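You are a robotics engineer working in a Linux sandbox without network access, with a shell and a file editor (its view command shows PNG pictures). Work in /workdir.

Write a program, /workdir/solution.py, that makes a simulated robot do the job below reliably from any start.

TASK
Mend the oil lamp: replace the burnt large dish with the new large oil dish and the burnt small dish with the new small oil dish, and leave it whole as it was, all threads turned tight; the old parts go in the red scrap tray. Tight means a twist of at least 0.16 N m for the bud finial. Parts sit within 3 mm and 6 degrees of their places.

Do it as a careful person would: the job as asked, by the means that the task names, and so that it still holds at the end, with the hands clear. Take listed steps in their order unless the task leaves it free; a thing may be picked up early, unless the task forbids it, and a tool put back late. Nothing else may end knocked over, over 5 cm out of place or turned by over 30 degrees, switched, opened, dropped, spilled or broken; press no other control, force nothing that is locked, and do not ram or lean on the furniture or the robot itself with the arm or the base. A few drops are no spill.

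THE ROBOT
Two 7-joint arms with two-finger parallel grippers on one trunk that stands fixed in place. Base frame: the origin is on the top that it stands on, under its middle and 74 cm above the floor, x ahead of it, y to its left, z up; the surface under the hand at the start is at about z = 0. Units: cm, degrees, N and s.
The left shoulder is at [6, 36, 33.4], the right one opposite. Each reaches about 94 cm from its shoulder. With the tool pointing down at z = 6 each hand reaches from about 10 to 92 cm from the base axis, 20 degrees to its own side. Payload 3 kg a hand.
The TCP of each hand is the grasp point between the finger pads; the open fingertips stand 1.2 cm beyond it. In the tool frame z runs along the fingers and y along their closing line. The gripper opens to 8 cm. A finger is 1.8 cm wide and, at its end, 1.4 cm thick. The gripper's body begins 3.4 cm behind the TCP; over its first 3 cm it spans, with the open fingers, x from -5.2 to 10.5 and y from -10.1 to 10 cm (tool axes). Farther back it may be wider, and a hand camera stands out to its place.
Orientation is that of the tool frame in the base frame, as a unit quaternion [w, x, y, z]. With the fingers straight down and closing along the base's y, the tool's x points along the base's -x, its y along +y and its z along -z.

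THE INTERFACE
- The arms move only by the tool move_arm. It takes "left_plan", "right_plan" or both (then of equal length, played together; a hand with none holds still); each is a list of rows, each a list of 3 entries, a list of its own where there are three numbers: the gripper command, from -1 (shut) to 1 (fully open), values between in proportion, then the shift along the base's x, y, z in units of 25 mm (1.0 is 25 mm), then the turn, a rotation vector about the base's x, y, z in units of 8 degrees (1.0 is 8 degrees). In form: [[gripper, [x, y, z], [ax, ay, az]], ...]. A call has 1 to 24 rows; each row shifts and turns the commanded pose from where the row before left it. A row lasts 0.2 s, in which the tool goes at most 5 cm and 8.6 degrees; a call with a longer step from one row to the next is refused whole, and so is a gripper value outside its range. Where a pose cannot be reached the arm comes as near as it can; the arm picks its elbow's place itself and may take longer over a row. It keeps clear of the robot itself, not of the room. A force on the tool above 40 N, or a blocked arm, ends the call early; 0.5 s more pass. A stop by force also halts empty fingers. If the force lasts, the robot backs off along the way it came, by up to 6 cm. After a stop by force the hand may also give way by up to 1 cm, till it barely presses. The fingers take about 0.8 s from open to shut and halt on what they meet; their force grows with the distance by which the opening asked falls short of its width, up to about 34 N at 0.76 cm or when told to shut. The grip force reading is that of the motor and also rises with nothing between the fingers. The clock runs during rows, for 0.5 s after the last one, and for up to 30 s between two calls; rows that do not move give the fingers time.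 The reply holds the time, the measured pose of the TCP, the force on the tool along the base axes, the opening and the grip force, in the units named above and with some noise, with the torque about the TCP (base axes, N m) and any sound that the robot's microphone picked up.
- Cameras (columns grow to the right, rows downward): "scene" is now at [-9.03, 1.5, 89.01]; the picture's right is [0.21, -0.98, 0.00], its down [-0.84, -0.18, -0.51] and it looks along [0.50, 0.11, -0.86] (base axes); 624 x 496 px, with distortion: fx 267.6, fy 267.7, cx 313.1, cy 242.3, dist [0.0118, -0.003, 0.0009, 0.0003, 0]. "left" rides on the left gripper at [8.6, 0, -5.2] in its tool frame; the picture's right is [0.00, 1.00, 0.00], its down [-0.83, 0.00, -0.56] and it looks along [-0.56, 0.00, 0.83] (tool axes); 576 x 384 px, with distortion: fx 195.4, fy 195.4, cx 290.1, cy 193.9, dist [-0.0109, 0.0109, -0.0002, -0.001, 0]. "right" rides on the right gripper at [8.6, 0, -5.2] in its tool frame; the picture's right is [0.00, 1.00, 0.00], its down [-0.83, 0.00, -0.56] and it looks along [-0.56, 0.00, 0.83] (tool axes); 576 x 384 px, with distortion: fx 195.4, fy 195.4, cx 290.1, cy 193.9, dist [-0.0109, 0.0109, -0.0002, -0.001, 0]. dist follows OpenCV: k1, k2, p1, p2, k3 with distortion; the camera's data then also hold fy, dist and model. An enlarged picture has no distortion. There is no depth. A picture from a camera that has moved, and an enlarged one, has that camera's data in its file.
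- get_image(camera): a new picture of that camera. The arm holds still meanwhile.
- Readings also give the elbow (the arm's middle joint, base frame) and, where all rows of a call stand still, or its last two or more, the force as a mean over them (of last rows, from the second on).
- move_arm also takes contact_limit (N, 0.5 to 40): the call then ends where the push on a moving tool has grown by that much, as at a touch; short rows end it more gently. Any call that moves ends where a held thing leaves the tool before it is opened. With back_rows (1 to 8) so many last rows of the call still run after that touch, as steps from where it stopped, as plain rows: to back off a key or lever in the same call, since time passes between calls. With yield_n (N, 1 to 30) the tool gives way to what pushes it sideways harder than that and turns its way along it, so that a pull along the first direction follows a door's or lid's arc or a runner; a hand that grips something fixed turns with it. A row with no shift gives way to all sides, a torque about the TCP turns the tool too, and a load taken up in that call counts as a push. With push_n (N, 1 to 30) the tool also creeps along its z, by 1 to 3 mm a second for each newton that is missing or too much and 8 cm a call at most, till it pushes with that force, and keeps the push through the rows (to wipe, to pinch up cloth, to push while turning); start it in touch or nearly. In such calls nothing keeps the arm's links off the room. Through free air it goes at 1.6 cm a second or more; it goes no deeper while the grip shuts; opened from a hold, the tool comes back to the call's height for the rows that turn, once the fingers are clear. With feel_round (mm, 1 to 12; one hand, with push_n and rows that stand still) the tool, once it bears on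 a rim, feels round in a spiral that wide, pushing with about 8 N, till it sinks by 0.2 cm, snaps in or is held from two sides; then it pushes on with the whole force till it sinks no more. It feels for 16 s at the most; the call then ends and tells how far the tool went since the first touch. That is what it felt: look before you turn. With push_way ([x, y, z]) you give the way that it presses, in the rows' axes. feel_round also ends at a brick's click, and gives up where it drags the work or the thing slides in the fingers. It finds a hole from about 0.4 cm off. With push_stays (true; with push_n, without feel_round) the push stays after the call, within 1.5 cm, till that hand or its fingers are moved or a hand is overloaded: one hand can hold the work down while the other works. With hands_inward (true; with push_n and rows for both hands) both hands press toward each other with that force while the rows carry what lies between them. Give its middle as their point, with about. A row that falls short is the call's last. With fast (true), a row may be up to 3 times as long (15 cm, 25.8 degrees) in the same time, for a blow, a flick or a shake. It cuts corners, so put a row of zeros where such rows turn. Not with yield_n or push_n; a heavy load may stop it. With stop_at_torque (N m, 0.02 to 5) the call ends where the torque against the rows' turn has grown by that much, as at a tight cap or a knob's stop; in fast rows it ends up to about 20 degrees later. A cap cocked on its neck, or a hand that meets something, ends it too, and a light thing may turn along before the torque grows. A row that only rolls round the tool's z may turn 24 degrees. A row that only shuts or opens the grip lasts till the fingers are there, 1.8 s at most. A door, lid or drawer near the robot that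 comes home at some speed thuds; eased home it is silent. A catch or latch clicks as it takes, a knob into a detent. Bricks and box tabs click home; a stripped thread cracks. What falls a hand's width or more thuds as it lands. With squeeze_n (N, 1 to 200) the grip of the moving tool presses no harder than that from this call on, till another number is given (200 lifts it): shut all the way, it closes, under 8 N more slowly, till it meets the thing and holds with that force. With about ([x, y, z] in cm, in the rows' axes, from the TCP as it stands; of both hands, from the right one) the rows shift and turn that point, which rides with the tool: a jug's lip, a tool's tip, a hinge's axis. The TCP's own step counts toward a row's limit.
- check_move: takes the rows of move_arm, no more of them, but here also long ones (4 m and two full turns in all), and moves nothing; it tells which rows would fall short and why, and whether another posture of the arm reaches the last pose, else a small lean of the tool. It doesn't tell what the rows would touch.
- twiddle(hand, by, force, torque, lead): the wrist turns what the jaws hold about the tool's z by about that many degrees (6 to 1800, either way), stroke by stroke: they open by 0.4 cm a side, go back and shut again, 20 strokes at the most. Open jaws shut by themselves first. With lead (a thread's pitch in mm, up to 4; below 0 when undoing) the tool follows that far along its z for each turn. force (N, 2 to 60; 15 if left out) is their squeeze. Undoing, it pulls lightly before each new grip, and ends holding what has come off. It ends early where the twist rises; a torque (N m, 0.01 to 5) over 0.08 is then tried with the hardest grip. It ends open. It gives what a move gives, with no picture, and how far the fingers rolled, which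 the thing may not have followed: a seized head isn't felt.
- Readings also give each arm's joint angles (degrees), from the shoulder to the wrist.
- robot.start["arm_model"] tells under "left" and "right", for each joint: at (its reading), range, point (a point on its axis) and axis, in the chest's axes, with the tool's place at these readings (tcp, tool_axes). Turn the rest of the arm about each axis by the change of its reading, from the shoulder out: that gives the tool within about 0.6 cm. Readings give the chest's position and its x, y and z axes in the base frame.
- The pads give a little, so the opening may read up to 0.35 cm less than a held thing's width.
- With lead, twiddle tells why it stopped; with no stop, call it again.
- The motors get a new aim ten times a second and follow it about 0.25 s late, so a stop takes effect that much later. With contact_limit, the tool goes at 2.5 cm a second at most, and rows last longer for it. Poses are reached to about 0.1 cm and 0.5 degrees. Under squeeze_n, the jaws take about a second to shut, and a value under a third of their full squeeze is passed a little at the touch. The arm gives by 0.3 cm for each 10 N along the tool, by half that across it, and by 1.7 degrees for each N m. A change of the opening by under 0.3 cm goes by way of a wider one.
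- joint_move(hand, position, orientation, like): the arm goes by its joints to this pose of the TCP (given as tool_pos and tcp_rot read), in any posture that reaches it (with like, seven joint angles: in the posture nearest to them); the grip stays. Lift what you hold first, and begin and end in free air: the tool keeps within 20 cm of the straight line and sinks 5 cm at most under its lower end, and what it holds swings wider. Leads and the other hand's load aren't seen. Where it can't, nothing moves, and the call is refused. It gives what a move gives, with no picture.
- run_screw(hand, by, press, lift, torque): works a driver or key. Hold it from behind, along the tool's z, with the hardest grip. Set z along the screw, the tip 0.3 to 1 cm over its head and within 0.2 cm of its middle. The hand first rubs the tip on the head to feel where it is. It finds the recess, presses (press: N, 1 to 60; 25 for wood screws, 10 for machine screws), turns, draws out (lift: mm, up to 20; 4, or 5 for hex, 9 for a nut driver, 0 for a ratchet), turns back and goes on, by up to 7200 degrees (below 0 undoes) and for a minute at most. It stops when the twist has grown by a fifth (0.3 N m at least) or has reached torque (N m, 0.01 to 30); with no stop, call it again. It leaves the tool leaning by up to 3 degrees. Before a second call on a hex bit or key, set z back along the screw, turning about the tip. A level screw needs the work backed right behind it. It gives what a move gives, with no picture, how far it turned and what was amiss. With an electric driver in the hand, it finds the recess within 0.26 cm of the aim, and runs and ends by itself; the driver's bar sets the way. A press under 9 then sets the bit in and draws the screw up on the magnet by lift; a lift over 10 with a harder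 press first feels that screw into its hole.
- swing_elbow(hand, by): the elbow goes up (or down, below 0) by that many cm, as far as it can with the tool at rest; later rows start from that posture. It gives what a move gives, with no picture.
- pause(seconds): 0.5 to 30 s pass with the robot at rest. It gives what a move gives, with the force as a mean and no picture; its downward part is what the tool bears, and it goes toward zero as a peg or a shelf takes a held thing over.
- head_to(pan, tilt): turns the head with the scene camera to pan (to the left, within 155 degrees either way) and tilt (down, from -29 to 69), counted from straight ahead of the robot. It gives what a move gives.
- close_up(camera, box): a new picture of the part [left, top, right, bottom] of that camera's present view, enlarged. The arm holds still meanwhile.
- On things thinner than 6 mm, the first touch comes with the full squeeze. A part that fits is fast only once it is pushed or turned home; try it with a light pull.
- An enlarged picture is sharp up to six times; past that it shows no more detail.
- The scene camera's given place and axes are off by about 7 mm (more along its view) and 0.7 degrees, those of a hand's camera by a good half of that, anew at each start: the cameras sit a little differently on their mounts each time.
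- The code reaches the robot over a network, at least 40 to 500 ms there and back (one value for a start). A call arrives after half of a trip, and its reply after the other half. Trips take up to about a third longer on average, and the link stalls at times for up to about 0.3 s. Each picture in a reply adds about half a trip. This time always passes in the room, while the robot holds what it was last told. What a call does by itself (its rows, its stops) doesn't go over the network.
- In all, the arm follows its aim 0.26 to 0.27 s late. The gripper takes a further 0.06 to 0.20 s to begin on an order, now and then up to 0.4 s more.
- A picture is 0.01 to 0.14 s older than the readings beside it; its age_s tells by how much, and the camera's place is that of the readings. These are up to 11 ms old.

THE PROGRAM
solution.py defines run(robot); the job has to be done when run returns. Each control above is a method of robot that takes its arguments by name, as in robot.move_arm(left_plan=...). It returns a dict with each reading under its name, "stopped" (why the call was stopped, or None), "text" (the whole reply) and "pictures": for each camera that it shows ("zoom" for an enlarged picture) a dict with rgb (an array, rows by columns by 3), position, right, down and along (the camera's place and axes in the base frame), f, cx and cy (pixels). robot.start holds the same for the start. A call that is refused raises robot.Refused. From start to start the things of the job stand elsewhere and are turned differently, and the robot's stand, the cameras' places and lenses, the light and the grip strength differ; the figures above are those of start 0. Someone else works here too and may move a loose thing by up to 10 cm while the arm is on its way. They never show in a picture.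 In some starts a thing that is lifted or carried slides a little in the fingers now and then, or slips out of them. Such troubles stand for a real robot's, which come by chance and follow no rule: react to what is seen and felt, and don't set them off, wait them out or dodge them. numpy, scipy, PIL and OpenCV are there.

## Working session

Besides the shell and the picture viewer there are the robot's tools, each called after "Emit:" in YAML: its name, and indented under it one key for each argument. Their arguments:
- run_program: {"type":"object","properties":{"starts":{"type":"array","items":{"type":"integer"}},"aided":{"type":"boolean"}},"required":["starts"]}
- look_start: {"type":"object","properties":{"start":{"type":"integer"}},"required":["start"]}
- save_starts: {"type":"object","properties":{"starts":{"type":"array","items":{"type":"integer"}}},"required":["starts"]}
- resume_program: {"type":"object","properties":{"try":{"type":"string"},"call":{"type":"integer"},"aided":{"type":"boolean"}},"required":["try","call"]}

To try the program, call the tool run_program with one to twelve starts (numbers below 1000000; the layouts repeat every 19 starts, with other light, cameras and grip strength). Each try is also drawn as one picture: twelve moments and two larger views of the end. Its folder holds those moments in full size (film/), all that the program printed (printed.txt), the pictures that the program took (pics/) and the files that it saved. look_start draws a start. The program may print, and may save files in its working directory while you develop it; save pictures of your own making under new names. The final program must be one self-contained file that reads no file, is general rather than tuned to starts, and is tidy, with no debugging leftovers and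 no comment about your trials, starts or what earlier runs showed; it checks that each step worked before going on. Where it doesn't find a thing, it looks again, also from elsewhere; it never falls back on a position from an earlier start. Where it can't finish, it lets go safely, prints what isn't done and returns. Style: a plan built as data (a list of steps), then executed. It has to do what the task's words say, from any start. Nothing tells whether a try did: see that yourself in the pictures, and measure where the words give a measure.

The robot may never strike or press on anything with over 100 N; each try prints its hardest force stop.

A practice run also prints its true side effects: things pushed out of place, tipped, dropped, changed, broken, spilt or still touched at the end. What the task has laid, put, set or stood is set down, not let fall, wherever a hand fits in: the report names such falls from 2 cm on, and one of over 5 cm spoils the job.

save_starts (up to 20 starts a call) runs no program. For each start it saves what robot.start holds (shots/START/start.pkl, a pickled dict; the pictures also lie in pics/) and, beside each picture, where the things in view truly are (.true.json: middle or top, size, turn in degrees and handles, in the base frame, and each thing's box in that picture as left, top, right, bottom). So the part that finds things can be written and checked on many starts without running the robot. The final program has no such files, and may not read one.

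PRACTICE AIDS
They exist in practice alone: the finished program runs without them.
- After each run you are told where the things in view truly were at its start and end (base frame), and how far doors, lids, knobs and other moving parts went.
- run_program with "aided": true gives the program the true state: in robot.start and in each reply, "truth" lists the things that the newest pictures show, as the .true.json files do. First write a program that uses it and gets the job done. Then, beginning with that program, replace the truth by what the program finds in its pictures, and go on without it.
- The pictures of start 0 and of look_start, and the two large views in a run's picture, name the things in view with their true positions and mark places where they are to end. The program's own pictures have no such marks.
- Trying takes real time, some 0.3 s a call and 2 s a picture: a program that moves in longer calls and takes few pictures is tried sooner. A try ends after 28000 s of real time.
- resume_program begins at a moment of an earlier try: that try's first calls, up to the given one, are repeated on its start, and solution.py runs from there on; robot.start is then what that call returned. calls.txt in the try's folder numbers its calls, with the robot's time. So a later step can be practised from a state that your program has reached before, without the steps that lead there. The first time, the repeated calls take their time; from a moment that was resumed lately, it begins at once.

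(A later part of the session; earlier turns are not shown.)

```bash
cd /workdir && cat dev/p2_motion.py dev/p2b_room.py
```

```text
# ---------------------------------------------------------------- the arms

# Balls (x, y, z, radius) in the tool frame that cover the hand, its camera and the wrist.
HAND_BALLS = np.array(
    [(x, y, -4.4, 1.0) for x in (-1.2, 1.2) for y in np.linspace(-9.2, 9.2, 15)]
    + [(0, y, -8.0, 3.2) for y in np.linspace(-7.2, 7.2, 7)]
    + [(-2.2, 0, -7.0, 3.2), (8.7, 0, -5.8, 2.4), (5.5, 0, -8.5, 2.5), (0, 6, -13.0, 3.0), (0, -6, -13.0, 3.0)]
    + [(0, 0, z, 5.0) for z in (-13, -17, -21, -25)])
FINGER_BALLS = np.array([(0, 0.7, 0.1, 1.0), (0, 0.7, -1.0, 1.0), (0, 1.3, -2.4, 1.3)]
                        + [(x, y, 1.1, 0.1) for x in (-0.8, 0.8) for y in (0.1, 1.3)])
# Balls that cover the links: the joint they are placed from, the joint whose axis runs along the link and
# the way along it, the joint whose axis runs across the link and the way along that, and the radius.
SHOULDER_BALLS = [(1, 0, -7, 1, -4, 5.8), (1, 0, 0, 1, -7.5, 5.6), (1, 0, 0, 1, 0, 5.8), (1, 2, 0, 1, 7.5, 5.6),
                  (1, 2, 7, 1, 4, 5.8), (1, 2, 14, 1, 0, 6.5), (1, 2, 22, 1, 0, 7.0)]
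FOREARM_BALLS = [(3, 2, 0, 3, 6, 8.0), (3, 2, 0, 3, -6, 8.0), (4, 4, -29, 5, 0, 8.5), (4, 4, -22, 5, 0, 7.5),
                 (4, 4, -17, 5, 5, 5.5), (4, 4, -9, 5, 8.3, 4.5), (4, 4, 0, 5, 8, 5.0), (4, 4, 0, 5, 0, 5.5)]
ROWS_PER_CALL = 24


class Chain:
    """The kinematics of one arm, with its elbow up."""

    def __init__(self, model, chest):
        self.readings = np.array(model["at"])
        self.limits = np.array(model["range"])
        self.points = np.array(model["point"]) + chest
        self.axes = unit(np.array(model["axis"]))
        self.tool = shift(np.array(model["tcp"]) + chest)
        self.tool[:3, :3] = np.array(model["tool_axes"]).T
        self.shoulder = self.points[0]
        self.sense = np.sign(self.axes[0, 2])

    def forward(self, angles):
        frame = np.tile(np.eye(4), (len(angles), 1, 1))
        points, axes = [], []
        for point, axis, change in zip(self.points, self.axes, (angles - self.readings).T):
            points.append(frame[:, :3, :3] @ point + frame[:, :3, 3])
            axes.append(frame[:, :3, :3] @ axis)
            joint = np.tile(np.eye(4), (len(angles), 1, 1))
            joint[:, :3, :3] = Rotation.from_rotvec(np.outer(change, axis), degrees=True).as_matrix()
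            joint[:, :3, 3] = point - joint[:, :3, :3] @ point
            frame = frame @ joint
        return np.stack(points, 1), np.stack(axes, 1), frame @ self.tool

    def spin(self, poses):
        """The tool's turn about the vertical, counted so that it lies in the wrist's range."""
        plain = poses @ FINGERS_DOWN
        spin = np.degrees(np.arctan2(plain[..., 1, 0] - plain[..., 0, 1], plain[..., 0, 0] + plain[..., 1, 1]))
        wrist = poses[..., :3, 3] - 20.0 * poses[..., :3, 2]
        middle = bearing(wrist - self.shoulder) - self.sense * self.limits[6].mean()
        return middle + wrap(spin - middle)

    def solve(self, poses, facing=None):
        """For each pose: the balls that cover the arm, how many degrees it is inside the easy range, its angles.

        The shoulder faces the given way, or else the wrist.
        """
        heading = bearing(poses[:, :3, 3] - 20.0 * poses[:, :3, 2] - self.shoulder)
        angles = np.tile([0.0, -10.0, 0.0, 125.0, 0.0, 60.0, 0.0], (len(poses), 1))
        angles[:, 0] = self.sense * (heading if facing is None else facing)
        angles[:, 2] = self.sense * heading - angles[:, 0]
        angles[:, 6] = self.sense * (heading - self.spin(poses))
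        for _ in range(12):
            points, axes, tool = self.forward(angles)
            twist = Rotation.from_matrix(poses[:, :3, :3] @ np.swapaxes(tool[:, :3, :3], 1, 2)).as_rotvec()
            error = np.hstack([poses[:, :3, 3] - tool[:, :3, 3], 20 * twist])
            slope = np.concatenate([np.cross(axes, tool[:, None, :3, 3] - points), 20 * axes], 2)
            slope[:, 2 if facing is None else 0] = 0
            normal = slope @ np.swapaxes(slope, 1, 2) + np.eye(7)
            change = np.degrees(np.linalg.solve(normal, slope @ error[..., None])[..., 0])
            angles += change / np.maximum(1, np.abs(change).max(1, keepdims=True) / 25)
        low = np.array([-120, -62, -100, 58, -85, 10, self.limits[6, 0] + 20])
        high = np.array([120, 85, 100, 167, 85, 150, self.limits[6, 1] - 20])
        ease = np.minimum(angles - low, high - angles).min(1)
        return link_balls(points, axes * self.sense), np.where(length(error) < 0.3, ease, -90.0), angles


def link_balls(points, axes):
    """Balls that cover an arm from the shoulder to the wrist, from its joints' places and axes."""
    return np.stack([np.insert(points[:, joint] + way * axes[:, along] + side * axes[:, across], 3, radius, 1)
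                     for joint, along, way, across, side, radius in SHOULDER_BALLS + FOREARM_BALLS], 1)


def placed_balls(poses, balls):
    centres = carry(poses, balls[:, :3])
    return np.concatenate([centres, np.broadcast_to(balls[:, 3:], centres.shape[:-1] + (1,))], -1)


def tool_balls(opening):
    finger = FINGER_BALLS + [0, opening / 2, 0, 0]
    return np.vstack([HAND_BALLS, finger, finger * [1, -1, 1, 1]])


class Arm:
    """One arm: its readings, the pose it was last told to take, and its plain moves."""

    def __init__(self, robot, name):
        self.robot, self.name = robot, name
        self.chain = Chain(robot.start["arm_model"][name], np.array(robot.start["chest position"]))
        self.read(robot.start)
        self.aim = self.pose
        self.opening = self.width
        self.load = None        # the part in the hand
        self.hold = None        # its pose in the tool frame
        self.grasp = None       # the Grip that holds it
        self.shunned = []       # poses that did not work out

    def read(self, reply):
        w, x, y, z = reply[self.name + "_tcp_rot"]
        self.pose = shift(reply[self.name + "_tool_pos"])
        self.pose[:3, :3] = Rotation.from_quat([x, y, z, w]).as_matrix()
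        self.force = np.array(reply.get(self.name + "_mean force", reply[self.name + "_wrist_force"]))
        self.moment = np.array(reply[self.name + "_moment"])  # DEV
        self.width = reply[self.name + "_grip_width"]
        self.angles = np.array(reply[self.name + "_joint angles"])
        self.clock = reply['clock']  # DEV
        if reply.get('stopped') or 'sound' in reply['text']: print('   STOP', self.name, self.clock, reply.get('stopped'), [l for l in reply['text'].split(chr(10)) if 'sound' in l])  # DEV
        return reply

    def balls(self):
        points, axes, _ = self.chain.forward(self.angles[None])
        return np.vstack([link_balls(points, axes * self.chain.sense)[0], placed_balls(self.pose, tool_balls(self.width))])

    def follow(self, poses, **options):
        """Go through the poses, one row each; return why the arm stopped early, or None."""
        for first in range(0, len(poses), ROWS_PER_CALL):
            rows, jaws = [], float(np.clip(self.opening / 4 - 1, -1, 1))
            for pose in poses[first:first + ROWS_PER_CALL]:
                step, rotation = difference(self.aim, pose)
                rows.append([jaws, np.round(step / 2.5, 6).tolist(), np.round(rotation / 8, 6).tolist()])
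                self.aim = pose
            reply = self.read(self.robot.move_arm(**{self.name + "_plan": rows}, **options))
            stopped = reply["stopped"] or "out of reach" * ("out of reach" in reply["text"])
            if self.load and ("left the tool" in stopped or self.width < self.grasp.thickness[0] / 2):
                raise Trouble(f"the {self.unload('lost').name} slipped out of the {self.name} hand")
            if stopped:
                self.aim = self.pose
                return stopped
        return None

    def unload(self, place):
        part, self.load = self.load, None
        part.pose, part.place = self.pose @ self.hold, place
        return part

    def go(self, pose, pace=3.0, **options):
        return self.follow(line(self.aim, pose, pace), **options)

    def rest(self, rows=2):
        return self.follow([self.aim] * rows)

    def settle(self, pose, within=0.025):
        """Trim the commanded pose until the measured one is the pose asked for."""
        for _ in range(4):
            step, rotation = difference(self.pose, pose)
            if length(step) < within and length(rotation) < 12 * within:
                break
            self.follow(line(self.aim, nudged(self.aim, step, rotation)) + [nudged(self.aim, step, rotation)])

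    def face(self, way):
        """Turn the shoulder's narrow side a certain way, with the hand staying where it is."""
        _, ease, angles = self.chain.solve(self.aim[None], way)
        if ease[0] > 0 and abs(angles[0, 0] - self.angles[0]) > 10:
            x, y, z, w = Rotation.from_matrix(self.aim[:3, :3]).as_quat().tolist()
            self.read(self.robot.joint_move(hand=self.name, position=self.aim[:3, 3].tolist(),
                                            orientation=[w, x, y, z], like=angles[0].tolist()))
            self.aim = self.pose

    def set_jaws(self, opening):
        self.opening = opening
        self.rest(1)


# ---------------------------------------------------------------- keeping clear

ELBOW_GIVE = 5.0    # an arm swings its forearm this far round the other's shoulder by itself


def outside_cylinder(points, radius, height):
    over = np.stack([length(points[..., :2]) - radius, np.abs(points[..., 2] - height / 2) - height / 2], -1)
    return length(np.maximum(over, 0)) + np.minimum(over.max(-1), 0)


def outside_rod(points, start, end, radius):
    start, way = np.array(start, float), np.subtract(end, start)
    share = np.clip((points - start) @ way / (way @ way), 0, 1)
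    return length(points - start - share[..., None] * way) - radius


def gap_between(balls, others):
    """For each stack of balls, the smallest gap to any of the other balls."""
    centres, other_centres = balls[..., :3], others[:, :3]
    squares = (centres ** 2).sum(-1)[..., None] + (other_centres ** 2).sum(-1) - 2 * centres @ other_centres.T
    return (np.sqrt(np.maximum(squares, 0)) - balls[..., 3:] - others[:, 3]).min((-1, -2))


def load_balls(shape, hold):
    radius, height = shape.bulk[0]
    if shape.rim:
        centres = np.vstack([ring(radius - 1.3, 1.2, np.arange(0, 360, 18)), ring(radius / 3, 1.2, ROUND[::2])])
        return placed_balls(hold, np.insert(centres, 3, 1.2, 1))
    return placed_balls(hold, np.array([(0, 0, z, radius) for z in (radius, height / 2)]))


class Room:
    """What is known to stand round the arms, and how well poses and ways keep clear of it."""

    def __init__(self, arms, parts):
        self.arms, self.parts = arms, parts
        self.walls = []
        self.leaflet = None
        self.tray = None

    def other(self, arm):
        return next(each for each in self.arms if each is not arm)

    def known(self):
        return [part for part in self.parts if part.pose is not None and part.place not in ("hand", "lost")]

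    def clearance(self, balls, ignored=()):
        """For each stack of balls, the room that is left beyond a safe margin."""
        points = balls[..., :3]
        gaps = [outside_rod(points, (0, 0, 0), (0, 0, 12), 6.5), outside_rod(points, (0, 0, 12), (-13, 0, 88), 5.5)]
        gaps += [distance - 3.0 - points @ way for way, distance in self.walls]
        for arm in self.arms:
            around = points - arm.chain.shoulder * [1, 1, 0]
            gaps += [outside_cylinder(around, *size) for size in ((10.5, 4), (8.5, 13), (7.5, 36))]
        if self.leaflet is not None:
            x, y, z = np.moveaxis(carry(inverse(self.leaflet), points), -1, 0)
            across, up = unit(np.array([LEAFLET_HEIGHT, LEAFLET_HALF_DEPTH]))
            faces = np.maximum((np.abs(x) - LEAFLET_HALF_DEPTH) * across + z * up, z - LEAFLET_HEIGHT)
            gaps.append(np.maximum(faces, np.abs(y) - LEAFLET_HALF_WIDTH) - 2.0)
        if self.tray is not None:
            local = carry(inverse(self.tray), points)
            from_rim = (np.abs(local[..., :2]) - TRAY_HALF + 0.15).max(-1)
            gaps.append(np.hypot(from_rim, np.maximum(local[..., 2] - TRAY_HEIGHT + 0.2, 0)) - 0.7)
        for part in self.known():
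            if part not in ignored:
                local = carry(inverse(part.pose), points)
                gaps += [outside_cylinder(local, *size) - 0.8 for size in part.shape.bulk]
        return (np.min(gaps, 0) - balls[..., 3]).min(-1)

    def comfort(self, arm, poses, opening=None, ignored=(), idle=None, loaded=False):
        """For each tool pose a mark up to 3: below 0 it is out of reach or too near to something."""
        poses = np.asarray(poses)
        links, ease, _ = arm.chain.solve(poses)
        balls = tool_balls(arm.width if opening is None else opening)
        if loaded:
            balls = np.vstack([balls, load_balls(arm.load.shape, arm.hold)])
        hand, forearm = placed_balls(poses, balls), links[:, len(SHOULDER_BALLS):]
        idle = self.other(arm).balls() if idle is None else idle
        yielding = idle - np.outer(np.arange(len(idle)) < 5, [0, 0, 0, ELBOW_GIVE])
        gap = np.minimum(gap_between(hand, idle) - 2.0, gap_between(forearm, yielding))
        room = self.clearance(np.concatenate([hand, forearm], 1), ignored)
        over_table = 6 * (hand[..., 2] - 1.15 * hand[..., 3]).min(1)
        shunned = [0.2 + np.maximum(length(poses[:, :3, 3] - pose[:3, 3]) - 2, 0)
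                   + np.maximum(8 * np.abs(poses - pose)[:, :3, :3].max((1, 2)) - 2, 0) for pose in arm.shunned]
        return np.min([room, gap, 0.8 + gap / 6, ease / 6, over_table, *shunned], 0).clip(None, 3)

    def route(self, arm, goal):
        """The lowest clear way to a pose: up to a height, across, and down from it."""
        best_mark, best = -0.5, None
        lowest = min(arm.aim[2, 3], goal[2, 3])
        if length(goal[:2, 3] - arm.aim[:2, 3]) > 6:
            lowest = max(lowest, 13)
        allowance = np.minimum(self.comfort(arm, [arm.aim, goal], loaded=arm.load is not None) - 1.0, 0)
        for height in [lowest] + [z for z in (13, 17, 21, 26, 32, 38, 45) if z > lowest + 1]:
            for reach in (None, 48, 39, 32):
                legs = travel(arm.chain, arm.aim, goal, height, reach)
                marks = self.comfort(arm, legs, loaded=arm.load is not None)
                ends = np.exp(-np.arange(len(legs)) / 4)
                mark = (marks - np.minimum(allowance[0] * ends, allowance[1] * ends[::-1])).min()
                if mark > 0.7:
                    return legs
                if mark > best_mark + 0.1:
                    best_mark, best = mark, legs
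        return best


def travel(chain, start, goal, height, reach):
    """Poses from start to goal by way of a height: straight across, or round the shoulder at a reach."""
    first, last = (raised(pose, max(0, height - pose[2, 3])) for pose in (start, goal))
    corners = (np.array([first[:3, 3], last[:3, 3]]) - chain.shoulder) * [1, 1, 0]
    if reach:
        corners = np.insert(corners, 1, ring(reach, 0, np.linspace(*bearing(corners), 7)[1:-1]), 0)
    gone = np.insert(np.cumsum(length(np.diff(corners, axis=0)) + 1e-6), 0, 0)
    spins = chain.spin(start), chain.spin(goal)
    plain = first @ turn(Z, spins[0])
    step, rotation = difference(plain, last @ turn(Z, spins[1]))
    count = int(max(np.hypot(gone[-1], step[2]) / 4.4, (length(rotation) + abs(spins[1] - spins[0])) / 7.8)) + 1
    shares = np.arange(count + 1) / count
    points = np.stack([np.interp(shares * gone[-1], gone, values) for values in corners.T], 1)
    turns = bearing(points) + np.interp(shares, [0, 1], spins - bearing(points[[0, -1]]))
    legs = [nudged(plain, point - points[0] + Z * share * step[2], share * rotation) @ turn(Z, -spin)
            for share, point, spin in zip(shares, points, turns)] + [goal]
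    return [pose for a, b in zip([start] + legs, legs) for pose in line(a, b, 4.8, 8.5)]
```

```bash
cd /workdir && cat dev/p3_coarse.py dev/p3b_edges.py
```

```text
# ---------------------------------------------------------------- pictures

def camera_pose(data):
    pose = shift(data["position"])
    axes = np.array([data["right"], data["down"], data["along"]]).T
    pose[:3, :3] = Rotation.from_matrix(axes).as_matrix()
    return pose


def grid(*axes):
    return np.stack(np.meshgrid(*axes, indexing="ij"), -1).reshape(-1, len(axes)).astype(float)


def span(half, step):
    return np.arange(-round(half / step), round(half / step) + 1) * step


class Picture:
    """A picture with the lens and the pose of its camera."""

    def __init__(self, data):
        self.rgb = np.asarray(data["rgb"], np.float32)
        self.pose = camera_pose(data)
        self.focal = np.array([data["f"], data.get("fy", data["f"])])
        self.centre = np.array([data["cx"], data["cy"]])
        self.distortion = data.get("dist")
        self.size = np.array(self.rgb.shape[1::-1])
        self.colours = {}

    def project(self, points, camera=None):
        camera = self.pose if camera is None else camera
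        local = (points - camera[:3, 3]) @ camera[:3, :3]
        flat = np.clip(local[..., :2] / np.maximum(local[..., 2:], 1e-3), -4, 4)
        if self.distortion is not None:
            square = (flat ** 2).sum(-1, keepdims=True)
            flat = flat * np.clip(1 + square * (self.distortion[0] + square * self.distortion[1]), 0.8, 1.3)
        return flat * self.focal + self.centre

    def shows(self, pixels, border=0):
        return np.all((pixels >= border) & (pixels <= self.size - 1 - border), -1)

    def sample(self, layer, pixels):
        index = np.clip(np.rint(pixels).astype(int), 0, self.size - 1)
        return layer[index[..., 1], index[..., 0]] * self.shows(pixels)

    def covered_by(self, hulls):
        layer = np.zeros(self.size[::-1], np.uint8)
        for points in hulls:
            if ((points - self.pose[:3, 3]) @ self.pose[:3, 2]).min() > 0:
                cv2.fillConvexPoly(layer, cv2.convexHull(self.project(points).astype(np.int32)), 1)
        return layer > 0

    def sort_colours(self, robot_balls, known=()):
        """Make a layer for each colour: 1 where it is, -1 where it is not, 0 behind the robot or known parts."""
        logs = np.log(cv2.GaussianBlur(self.rgb, (0, 0), 0.7) + 6)
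        red, green, blue = np.moveaxis(logs, -1, 0)
        brown = (np.abs(red - green - 0.33) < 0.17) & (np.abs(green - blue - 0.32) < 0.2)
        table = self.project(grid(np.arange(0, 56, 0.5), np.arange(-70, 60, 0.5), [0]))
        columns, rows = np.rint(table[self.sample(brown, table)]).astype(int).T
        if len(rows) < 50:
            raise Trouble("the table is not in view")
        red, green, blue = np.moveaxis(logs - np.median(logs[rows, columns], 0), -1, 0)
        yellowness, redness = green - blue, red - green
        pale = (redness < -0.13) & (yellowness < 0.1)
        brass = yellowness > 0.33
        glare = (self.rgb[..., :2].min(-1) > 235) & ndimage.binary_fill_holes(
            ndimage.binary_closing(brass, iterations=2))
        layers = {"brass": brass | glare,
                  "red": redness > 0.35,
                  "dark": (green < -0.3) & (redness < 0.35) & (yellowness > -0.12),
                  "paper": (green > 0.55) & (yellowness < 0.05) & (redness > -0.42),
                  "wood": (np.abs(redness) < 0.13) & (np.abs(yellowness) < 0.2) & (green > -0.55)}
        layers["lamp"] = layers["brass"] | layers["dark"]
        around = unit(grid(*[[-1, -0.4, 0.4, 1]] * 3))
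        robot = self.covered_by([centre + radius * around for *centre, radius in robot_balls])
        seen = ~(robot & pale & ~glare) & ~self.covered_by([hull for part in known for hull in part.hulls(0.4)])
        self.colours = {name: (2.0 * layer - 1) * seen for name, layer in layers.items()}
        return self

    def colour_at(self, name, points):
        return self.sample(self.colours[name], self.project(points))


# ---------------------------------------------------------------- finding things by colour

# A pattern is a list of (points, colour, weight); a weight below 0 asks for any other colour.

def frame_points(half_x, half_y, height):
    along = np.linspace(-0.85, 0.85, 5)
    return np.vstack([grid(along * half_x, [-half_y, half_y], [height]),
                      grid([-half_x, half_x], along * half_y, [height])])


def part_pattern(part):
    radius = part.shape.rim
    inside = np.vstack([ring(radius - 0.9, 1.6, ROUND), ring(radius / 2, 1.0, ROUND[::2])])
    return [(inside, part.colour, 0.55), (ring(max(radius, 3) + 1.4, 1.4, ROUND), part.colour, -0.3),
            (ring(radius + 2.5, 0.0, ROUND), "paper", -0.15)]


def leaflet_pattern():
    slope = np.hypot(LEAFLET_HALF_DEPTH, LEAFLET_HEIGHT) / 2
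    face = shift([-LEAFLET_HALF_DEPTH / 2, 0, LEAFLET_HEIGHT / 2]) @ turn(
        Y, -np.degrees(np.arctan2(LEAFLET_HEIGHT, LEAFLET_HALF_DEPTH)))
    front = grid([-LEAFLET_HALF_DEPTH - 1.5], np.linspace(-18, 18, 7), [0])
    return [(carry(face, frame_points(slope - 1.2, LEAFLET_HALF_WIDTH - 1.2, 0)), "paper", 0.55),
            (carry(face, frame_points(slope + 1.2, LEAFLET_HALF_WIDTH + 1.2, 0)), "paper", -0.3),
            (front, "wood", 0.15)]


def tray_pattern():
    return [(frame_points(*(TRAY_HALF - 1.0), 1.5), "red", 0.6),
            (frame_points(*(TRAY_HALF + 1.2), 1.5), "red", -0.4)]


def lamp_pattern():
    dishes = np.vstack([ring(5.0, 6.2, ROUND), ring(3.3, 12.0, ROUND)])
    return [(dishes, "dark", 0.4), (ring(5.3, 0.5, ROUND), "lamp", 0.25),
            (ring(0.4, 14.0, ROUND[::3]), "brass", 0.15), (ring(9.0, 4.0, ROUND), "lamp", -0.2)]


def match(picture, pattern, places):
    """How well a pattern fits at each of the places (x, y, yaw), from -1 to 1."""
    scores = np.zeros(len(places))
    for yaw in np.unique(places[:, 2]):
        chosen = places[:, 2] == yaw
        origins = places[chosen] * [1, 1, 0]
        for points, colour, weight in pattern:
            where = origins[:, None] + carry(turn(Z, yaw), points)
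            scores[chosen] += weight * picture.colour_at(colour, where).mean(1)
    return scores


def spot_pattern(picture, pattern, yaws=(0,), allowed=None):
    """The best fit of a pattern anywhere on the table, as (score, pose)."""
    step = 1.0 if len(yaws) == 1 else 2.0
    places = grid(np.arange(-10, 85, step), np.arange(-90, 80, step), yaws)
    if allowed is not None:
        places = places[allowed(places * [1, 1, 0])]
    places = places[match(picture, pattern, places).argmax()] + grid(
        span(3, 0.4), span(3, 0.4), [0] if len(yaws) == 1 else span(8, 1))
    scores = match(picture, pattern, places)
    x, y, yaw = places[scores >= scores.max() - 0.02].mean(0)
    return scores.max(), upright([x, y, 0], yaw)


def spot_wall(picture):
    """The yellow strip along the back wall: (the way to it, its distance, its right end), or None."""
    points = grid(np.arange(0, 120, 1.0), np.arange(-120, 120, 1.0), [0])
    points = points[picture.colour_at("brass", points) > 0]
    most, found = 120, None
    for way in ring(1.0, 0.0, np.arange(-75.0, 75.5)):
        counts = np.convolve(np.histogram(points @ way, np.arange(35, 130))[0], np.ones(6), "valid")
        if counts.max() > most:
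            most, distance = counts.max(), 35.0 + counts.argmax()
            strip = points[np.abs(points @ way - distance - 3) < 3]
            found = way, distance, np.percentile(strip @ np.cross(way, Z), 99)
    return found


# ---------------------------------------------------------------- measuring things by their edges

FAINT_EDGE = 0.025      # change of colour per pixel, as a share of the brightness round about
# Boxes (least corner, greatest corner) that cover one finger of the shut hand, in the tool frame.
FINGER_BOXES = np.array([[(-1.1, -0.15, -1.3), (1.1, 1.7, 1.35)], [(-1.2, 0.6, -2.6), (1.2, 3.0, -0.5)],
                         [(-1.5, 1.0, -6.0), (1.5, 4.5, -2.0)]])


class View(Picture):
    """A hand camera's picture with its edges. An edge is a complex number with twice its normal's angle."""

    def __init__(self, data, tool, opening):
        super().__init__(data)
        self.tool, self.opening = tool, opening
        smooth = cv2.GaussianBlur(self.rgb, (0, 0), 1.0)
        channels = smooth @ np.array([[0.35, 0.45, 0.2], [0, 1.5, -1.5], [1.2, -1.2, 0]], np.float32).T
        down, right = np.gradient(channels, axis=(0, 1))
        self.edges = ((right + 1j * down) ** 2).sum(-1) / (cv2.GaussianBlur(channels[..., 0], (0, 0), 5) + 15) ** 2

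    def behind_fingers(self, points):
        boxes = FINGER_BOXES + Y * self.opening / 2
        eye, *_ = carry(inverse(self.tool), self.pose[None, :3, 3])
        ways = carry(inverse(self.tool), points) - eye + 1e-9
        shares = np.sort((np.vstack([boxes, boxes * [1, -1, 1]]) - eye) / ways[:, None, None], 2)
        enter, leave = shares[:, :, 0].max(-1), shares[:, :, 1].min(-1)
        return ((enter < leave) & (enter < 1) & (leave > 0)).any(1)

    def outline(self, part, scene, spacing=4.0):
        """Evenly spaced points on the part's edges and their normals in the picture, as complex numbers.

        With a scene, only what no part of it and no finger hides.
        """
        eye = self.pose[None, :3, 3]
        middles, ways, outward = part.shape.edges(carry(inverse(part.pose), eye)[0])
        ends = [self.project(carry(part.pose, middles + side * ways)) @ [1, 1j] for side in (-0.5, 0.5)]
        kept = np.diff(np.cumsum(np.abs(ends[1] - ends[0])) // spacing, prepend=0) > 0
        points, lifted = carry(part.pose, middles[kept]), carry(part.pose, (middles + 0.04 * outward)[kept])
        seen = (points - eye) @ self.pose[:3, 2] > 1
        for each in {part, *(scene or ())}:
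            local = inverse(each.pose)
            seen &= ~each.shape.hides(carry(local, lifted), carry(local, eye)[0])
        if scene is not None:
            seen &= self.shows(self.project(points), 3) & ~self.behind_fingers(lifted)
        return points[seen], 1j * np.exp(1j * np.angle(ends[1] - ends[0]))[kept][seen]

    def scale_at(self, point):
        """Pixels per cm."""
        return self.focal[0] / max((point - self.pose[:3, 3]) @ self.pose[:3, 2], 4.0)

    def nearest_edges(self, points, normals, reach):
        """How far along its normal each point is from the likeliest edge, and how clear that is (0 to 1)."""
        steps = np.arange(-reach - 1, reach + 2)
        probes = (self.project(points) @ [1, 1j])[:, None] + steps * normals[:, None]
        edges = ndimage.map_coordinates(self.edges, [probes.imag, probes.real], order=1)
        strength = np.sqrt(np.maximum(2 * (edges / normals[:, None] ** 2).real - np.abs(edges), 0))
        before, here, after = strength[:, :-2], strength[:, 1:-1], strength[:, 2:]
        clear = here / (here + FAINT_EDGE) * ((here > before) & (here >= after))
        misses = steps[1:-1] + (after - before) / np.maximum(4 * here - 2 * before - 2 * after, 1e-9) * (clear > 0)
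        best = np.arange(len(points)), (clear * np.exp(-(misses / reach) ** 2)).argmax(1)
        return misses[best], clear[best]

    def slopes(self, points, normals):
        """How many pixels each point goes along its normal for a cm along each base axis."""
        moved = self.project(points[:, None] + 0.01 * np.eye(3)) - self.project(points)[:, None]
        return ((moved @ [1, 1j]) / normals[:, None]).real / 0.01

    def spread_edges(self, width, known):
        """The edges that no known part accounts for, all equally strong and smeared over a width in pixels."""
        edges = self.edges / (np.abs(self.edges) + (1.5 * FAINT_EDGE) ** 2)
        unknown = np.ones(edges.shape, np.uint8)
        for part in known:
            for pixel in np.rint(self.project(self.outline(part, known)[0])).astype(int).tolist():
                cv2.circle(unknown, pixel, 4, 0, -1)
        edges = ndimage.gaussian_filter(edges * unknown, width) * np.hypot(1, width / 2)
        return edges / np.maximum(np.abs(edges), 1)


@dataclass
class Freedom:
    """Parts or views that may have moved together: by how much along and about the axes of a frame, or their own."""
    things: list
    spread: tuple
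    frame: np.ndarray = None

    def frame_of(self, thing):
        return thing.pose if self.frame is None else self.frame

    def effect(self, view, part, points, slopes):
        sign = (part in self.things) - (view in self.things)
        frame = self.frame_of(part if sign > 0 else view)
        slopes = slopes @ frame[:3, :3]
        return sign * np.hstack([slopes, np.radians(np.cross(carry(inverse(frame), points), slopes))]) * self.spread

    def move(self, amounts):
        twist = amounts * self.spread
        for thing in self.things:
            frame = self.frame_of(thing)
            thing.pose = frame @ shift(twist[:3]) @ turn(twist[3:], 1.0) @ inverse(frame) @ thing.pose


def fit(views, parts, scene, freedoms, reaches=(0.4, 0.3, 0.2, 0.12, 0.08, 0.08)):
    """Move things within their freedoms until the parts' outlines lie on the edges in the views."""
    used = np.zeros(6 * len(freedoms))
    for reach in reaches:
        found = []
        for view in views:
            for part in parts:
                points, normals = view.outline(part, scene)
                if len(points):
                    pixels = max(3, round(reach * view.scale_at(points.mean(0))))
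                    slopes = view.slopes(points, normals)
                    found.append((np.hstack([each.effect(view, part, points, slopes) for each in freedoms]),
                                  *view.nearest_edges(points, normals, pixels), np.full(len(points), pixels / 3)))
        if not found:
            return
        effects, misses, clear, tolerance = map(np.concatenate, zip(*found))
        change = np.zeros(len(used))
        for slack in (3, 1.5, 1, 1):
            weights = clear ** 2 / (1 + ((misses - effects @ change) / (slack * tolerance)) ** 2) ** 2 / 2
            change = np.linalg.solve(effects.T * weights @ effects + np.eye(len(used)), effects.T * weights @ misses - used)
        used += change
        for each, amounts in zip(freedoms, change.reshape(-1, 6)):
            each.move(amounts)


def support(views, parts, scene):
    """The share of the parts' outlines that the views bear out."""
    marks = [np.zeros(5)]
    for view in views:
        for part in parts:
            misses, clear = view.nearest_edges(*view.outline(part, scene), 3)
            marks.append(np.minimum(2 * clear, 1) ** 2 * np.exp(-(misses / 2.2) ** 4))
    return float(np.concatenate(marks).mean())


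def search(views, part, poses, offsets, step, known=(), riders=()):
    """Try a part in each pose with each offset; return the best (score, pose) for each of the poses, best first.

    Its riders are parts that shift with it.
    """
    scales = [view.scale_at(poses[0][:3, 3]) for view in views]
    fields = [view.spread_edges(0.45 * step * scale, known) for view, scale in zip(views, scales)]
    results = []
    for pose in poses:
        scores, count = np.zeros(len(offsets)), 10
        for view, scale, field in zip(views, scales, fields):
            for each in (replace(part, pose=pose), *riders):
                points, normals = view.outline(each, [part, *riders] if riders else None, 0.6 * scale)
                edges = view.sample(field, view.project(offsets[:, None] + points))
                scores, count = scores + (edges @ normals ** -2).real, count + len(points)
        results.append((scores.max() / count, shift(offsets[scores.argmax()]) @ pose))
    return sorted(results, key=lambda result: -result[0])


def shift_all(parts, step):
    for part in parts:
        part.pose = shift(step) @ part.pose


def locate_standing(views, parts, scene, within, rise=0.0):
    """Fit a stack of upright parts that stands within a distance of where it is thought to be."""
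    for reach, step in ((within, 0.4), (0.4, 0.2)):
        offsets = grid(span(reach, step), span(reach, step), span(min(rise, reach), step))
        known = [part for part in scene if part not in parts]
        pose = search(views, parts[0], [parts[0].pose], offsets, step, known, parts[1:])[0][1]
        shift_all(parts, pose[:3, 3] - parts[0].pose[:3, 3])
    for dish in (part for part in parts if part.shape.rim):
        poses = [dish.pose @ turn(Z, yaw) for yaw in span(6 if dish.measured else SPOUT_SPACING / 2, 3)]
        dish.pose = search(views, dish, poses, np.zeros((1, 3)), 0.2)[0][1]
    play = [0.0] + [0.04] * (len(parts) - 1)
    fit(views, parts, scene, [Freedom(parts, (0.3, 0.3, min(rise, 0.3), 0, 0, 0), np.eye(4))]
        + [Freedom([part], (side, side, 0, 0, 0, 3 * bool(part.shape.rim))) for part, side in zip(parts, play)])


def locate_held(view, part, swing):
    """Fit a part that may have slid between the fingers, and swung there by up to some degrees."""
    tool = view.tool
    poses = [tool @ turn(Y, angle) @ inverse(tool) @ part.pose for angle in span(swing, 3)]
    offsets = grid(span(1.2, 0.2), span(0.2, 0.2), span(1.2, 0.2)) @ tool[:3, :3].T
    best_fit([view], part, [part], search([view], part, poses, offsets, 0.2)[:3], slack_in_hand(part, tool))


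def slack_in_hand(part, tool):
    return Freedom([part], (0.5, 0.1, 0.5, 3, 10, 3), tool)


def locate_loose(views, part, known, places):
    """Fit a part that lies any way up, with its lowest point at the height of one of the places."""
    shape, poses = part.shape, []
    for tilt in range(0, 181, 10):
        for way in np.linspace(0, 360, 1 + round(24 * np.sin(np.radians(tilt))), endpoint=False):
            pose = turn(Z, way) @ turn(Y, tilt) @ shift(-Z * shape.height / 2)
            poses.append(shift(places.mean(0) - Z * carry(pose, shape.edge_middles)[:, 2].min()) @ pose)
    guesses = []
    for _, pose in search(views, part, poses, places - places.mean(0), 0.6, known)[:12]:
        turns = [pose @ turn(Z, yaw) for yaw in (span(SPOUT_SPACING / 2, 6) if shape.rim else [0])]
        guesses += search(views, part, turns, grid(*[span(0.6, 0.3)] * 3), 0.3)[:1]
    best_fit(views, part, known + [part], guesses, Freedom([part], (1, 1, 1, 10, 10, 10)))
    fit(views, [part], known + [part], [Freedom([part], (1, 1, 1, 10, 10, 10))])


def best_fit(views, part, scene, guesses, freedom):
    fits = []
    for _, part.pose in guesses:
        fit(views, [part], scene, [freedom])
        fits.append((support(views, [part], scene), part.pose))
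    part.pose = max(fits, key=lambda each: each[0])[1]


def camera_error(views, parts, within):
    """How a camera really sits, from views of one stack of upright parts, whose place is found with it."""
    level, places, given = parts[0].pose[2, 3], [], views[0].pose
    for view in views:
        locate_standing([view], parts, parts, 2.4 if places else within, 1.6)
        places.append(parts[0].pose[:3, 3] - Z * level)
    terms = [np.hstack([np.eye(3)[:, :2], -view.pose[:3, :3]]) for view in views]
    solution = np.linalg.lstsq(np.vstack(terms + [0.1 * np.eye(5)[2:]]), np.ravel(places + [np.zeros(3)]), rcond=None)[0]
    shift_all(parts, [*solution[:2], level] - parts[0].pose[:3, 3])
    for view in views:
        view.pose = view.pose @ shift(solution[2:])
    fit(views, parts, parts, [Freedom(views, (0.3,) * 6)]
        + [Freedom([part], (0.1, 0.1, 0, 0, 0, 2 * bool(part.shape.rim))) for part in parts], (0.2, 0.15, 0.1, 0.08, 0.08, 0.08))
    return inverse(given) @ views[0].pose
```

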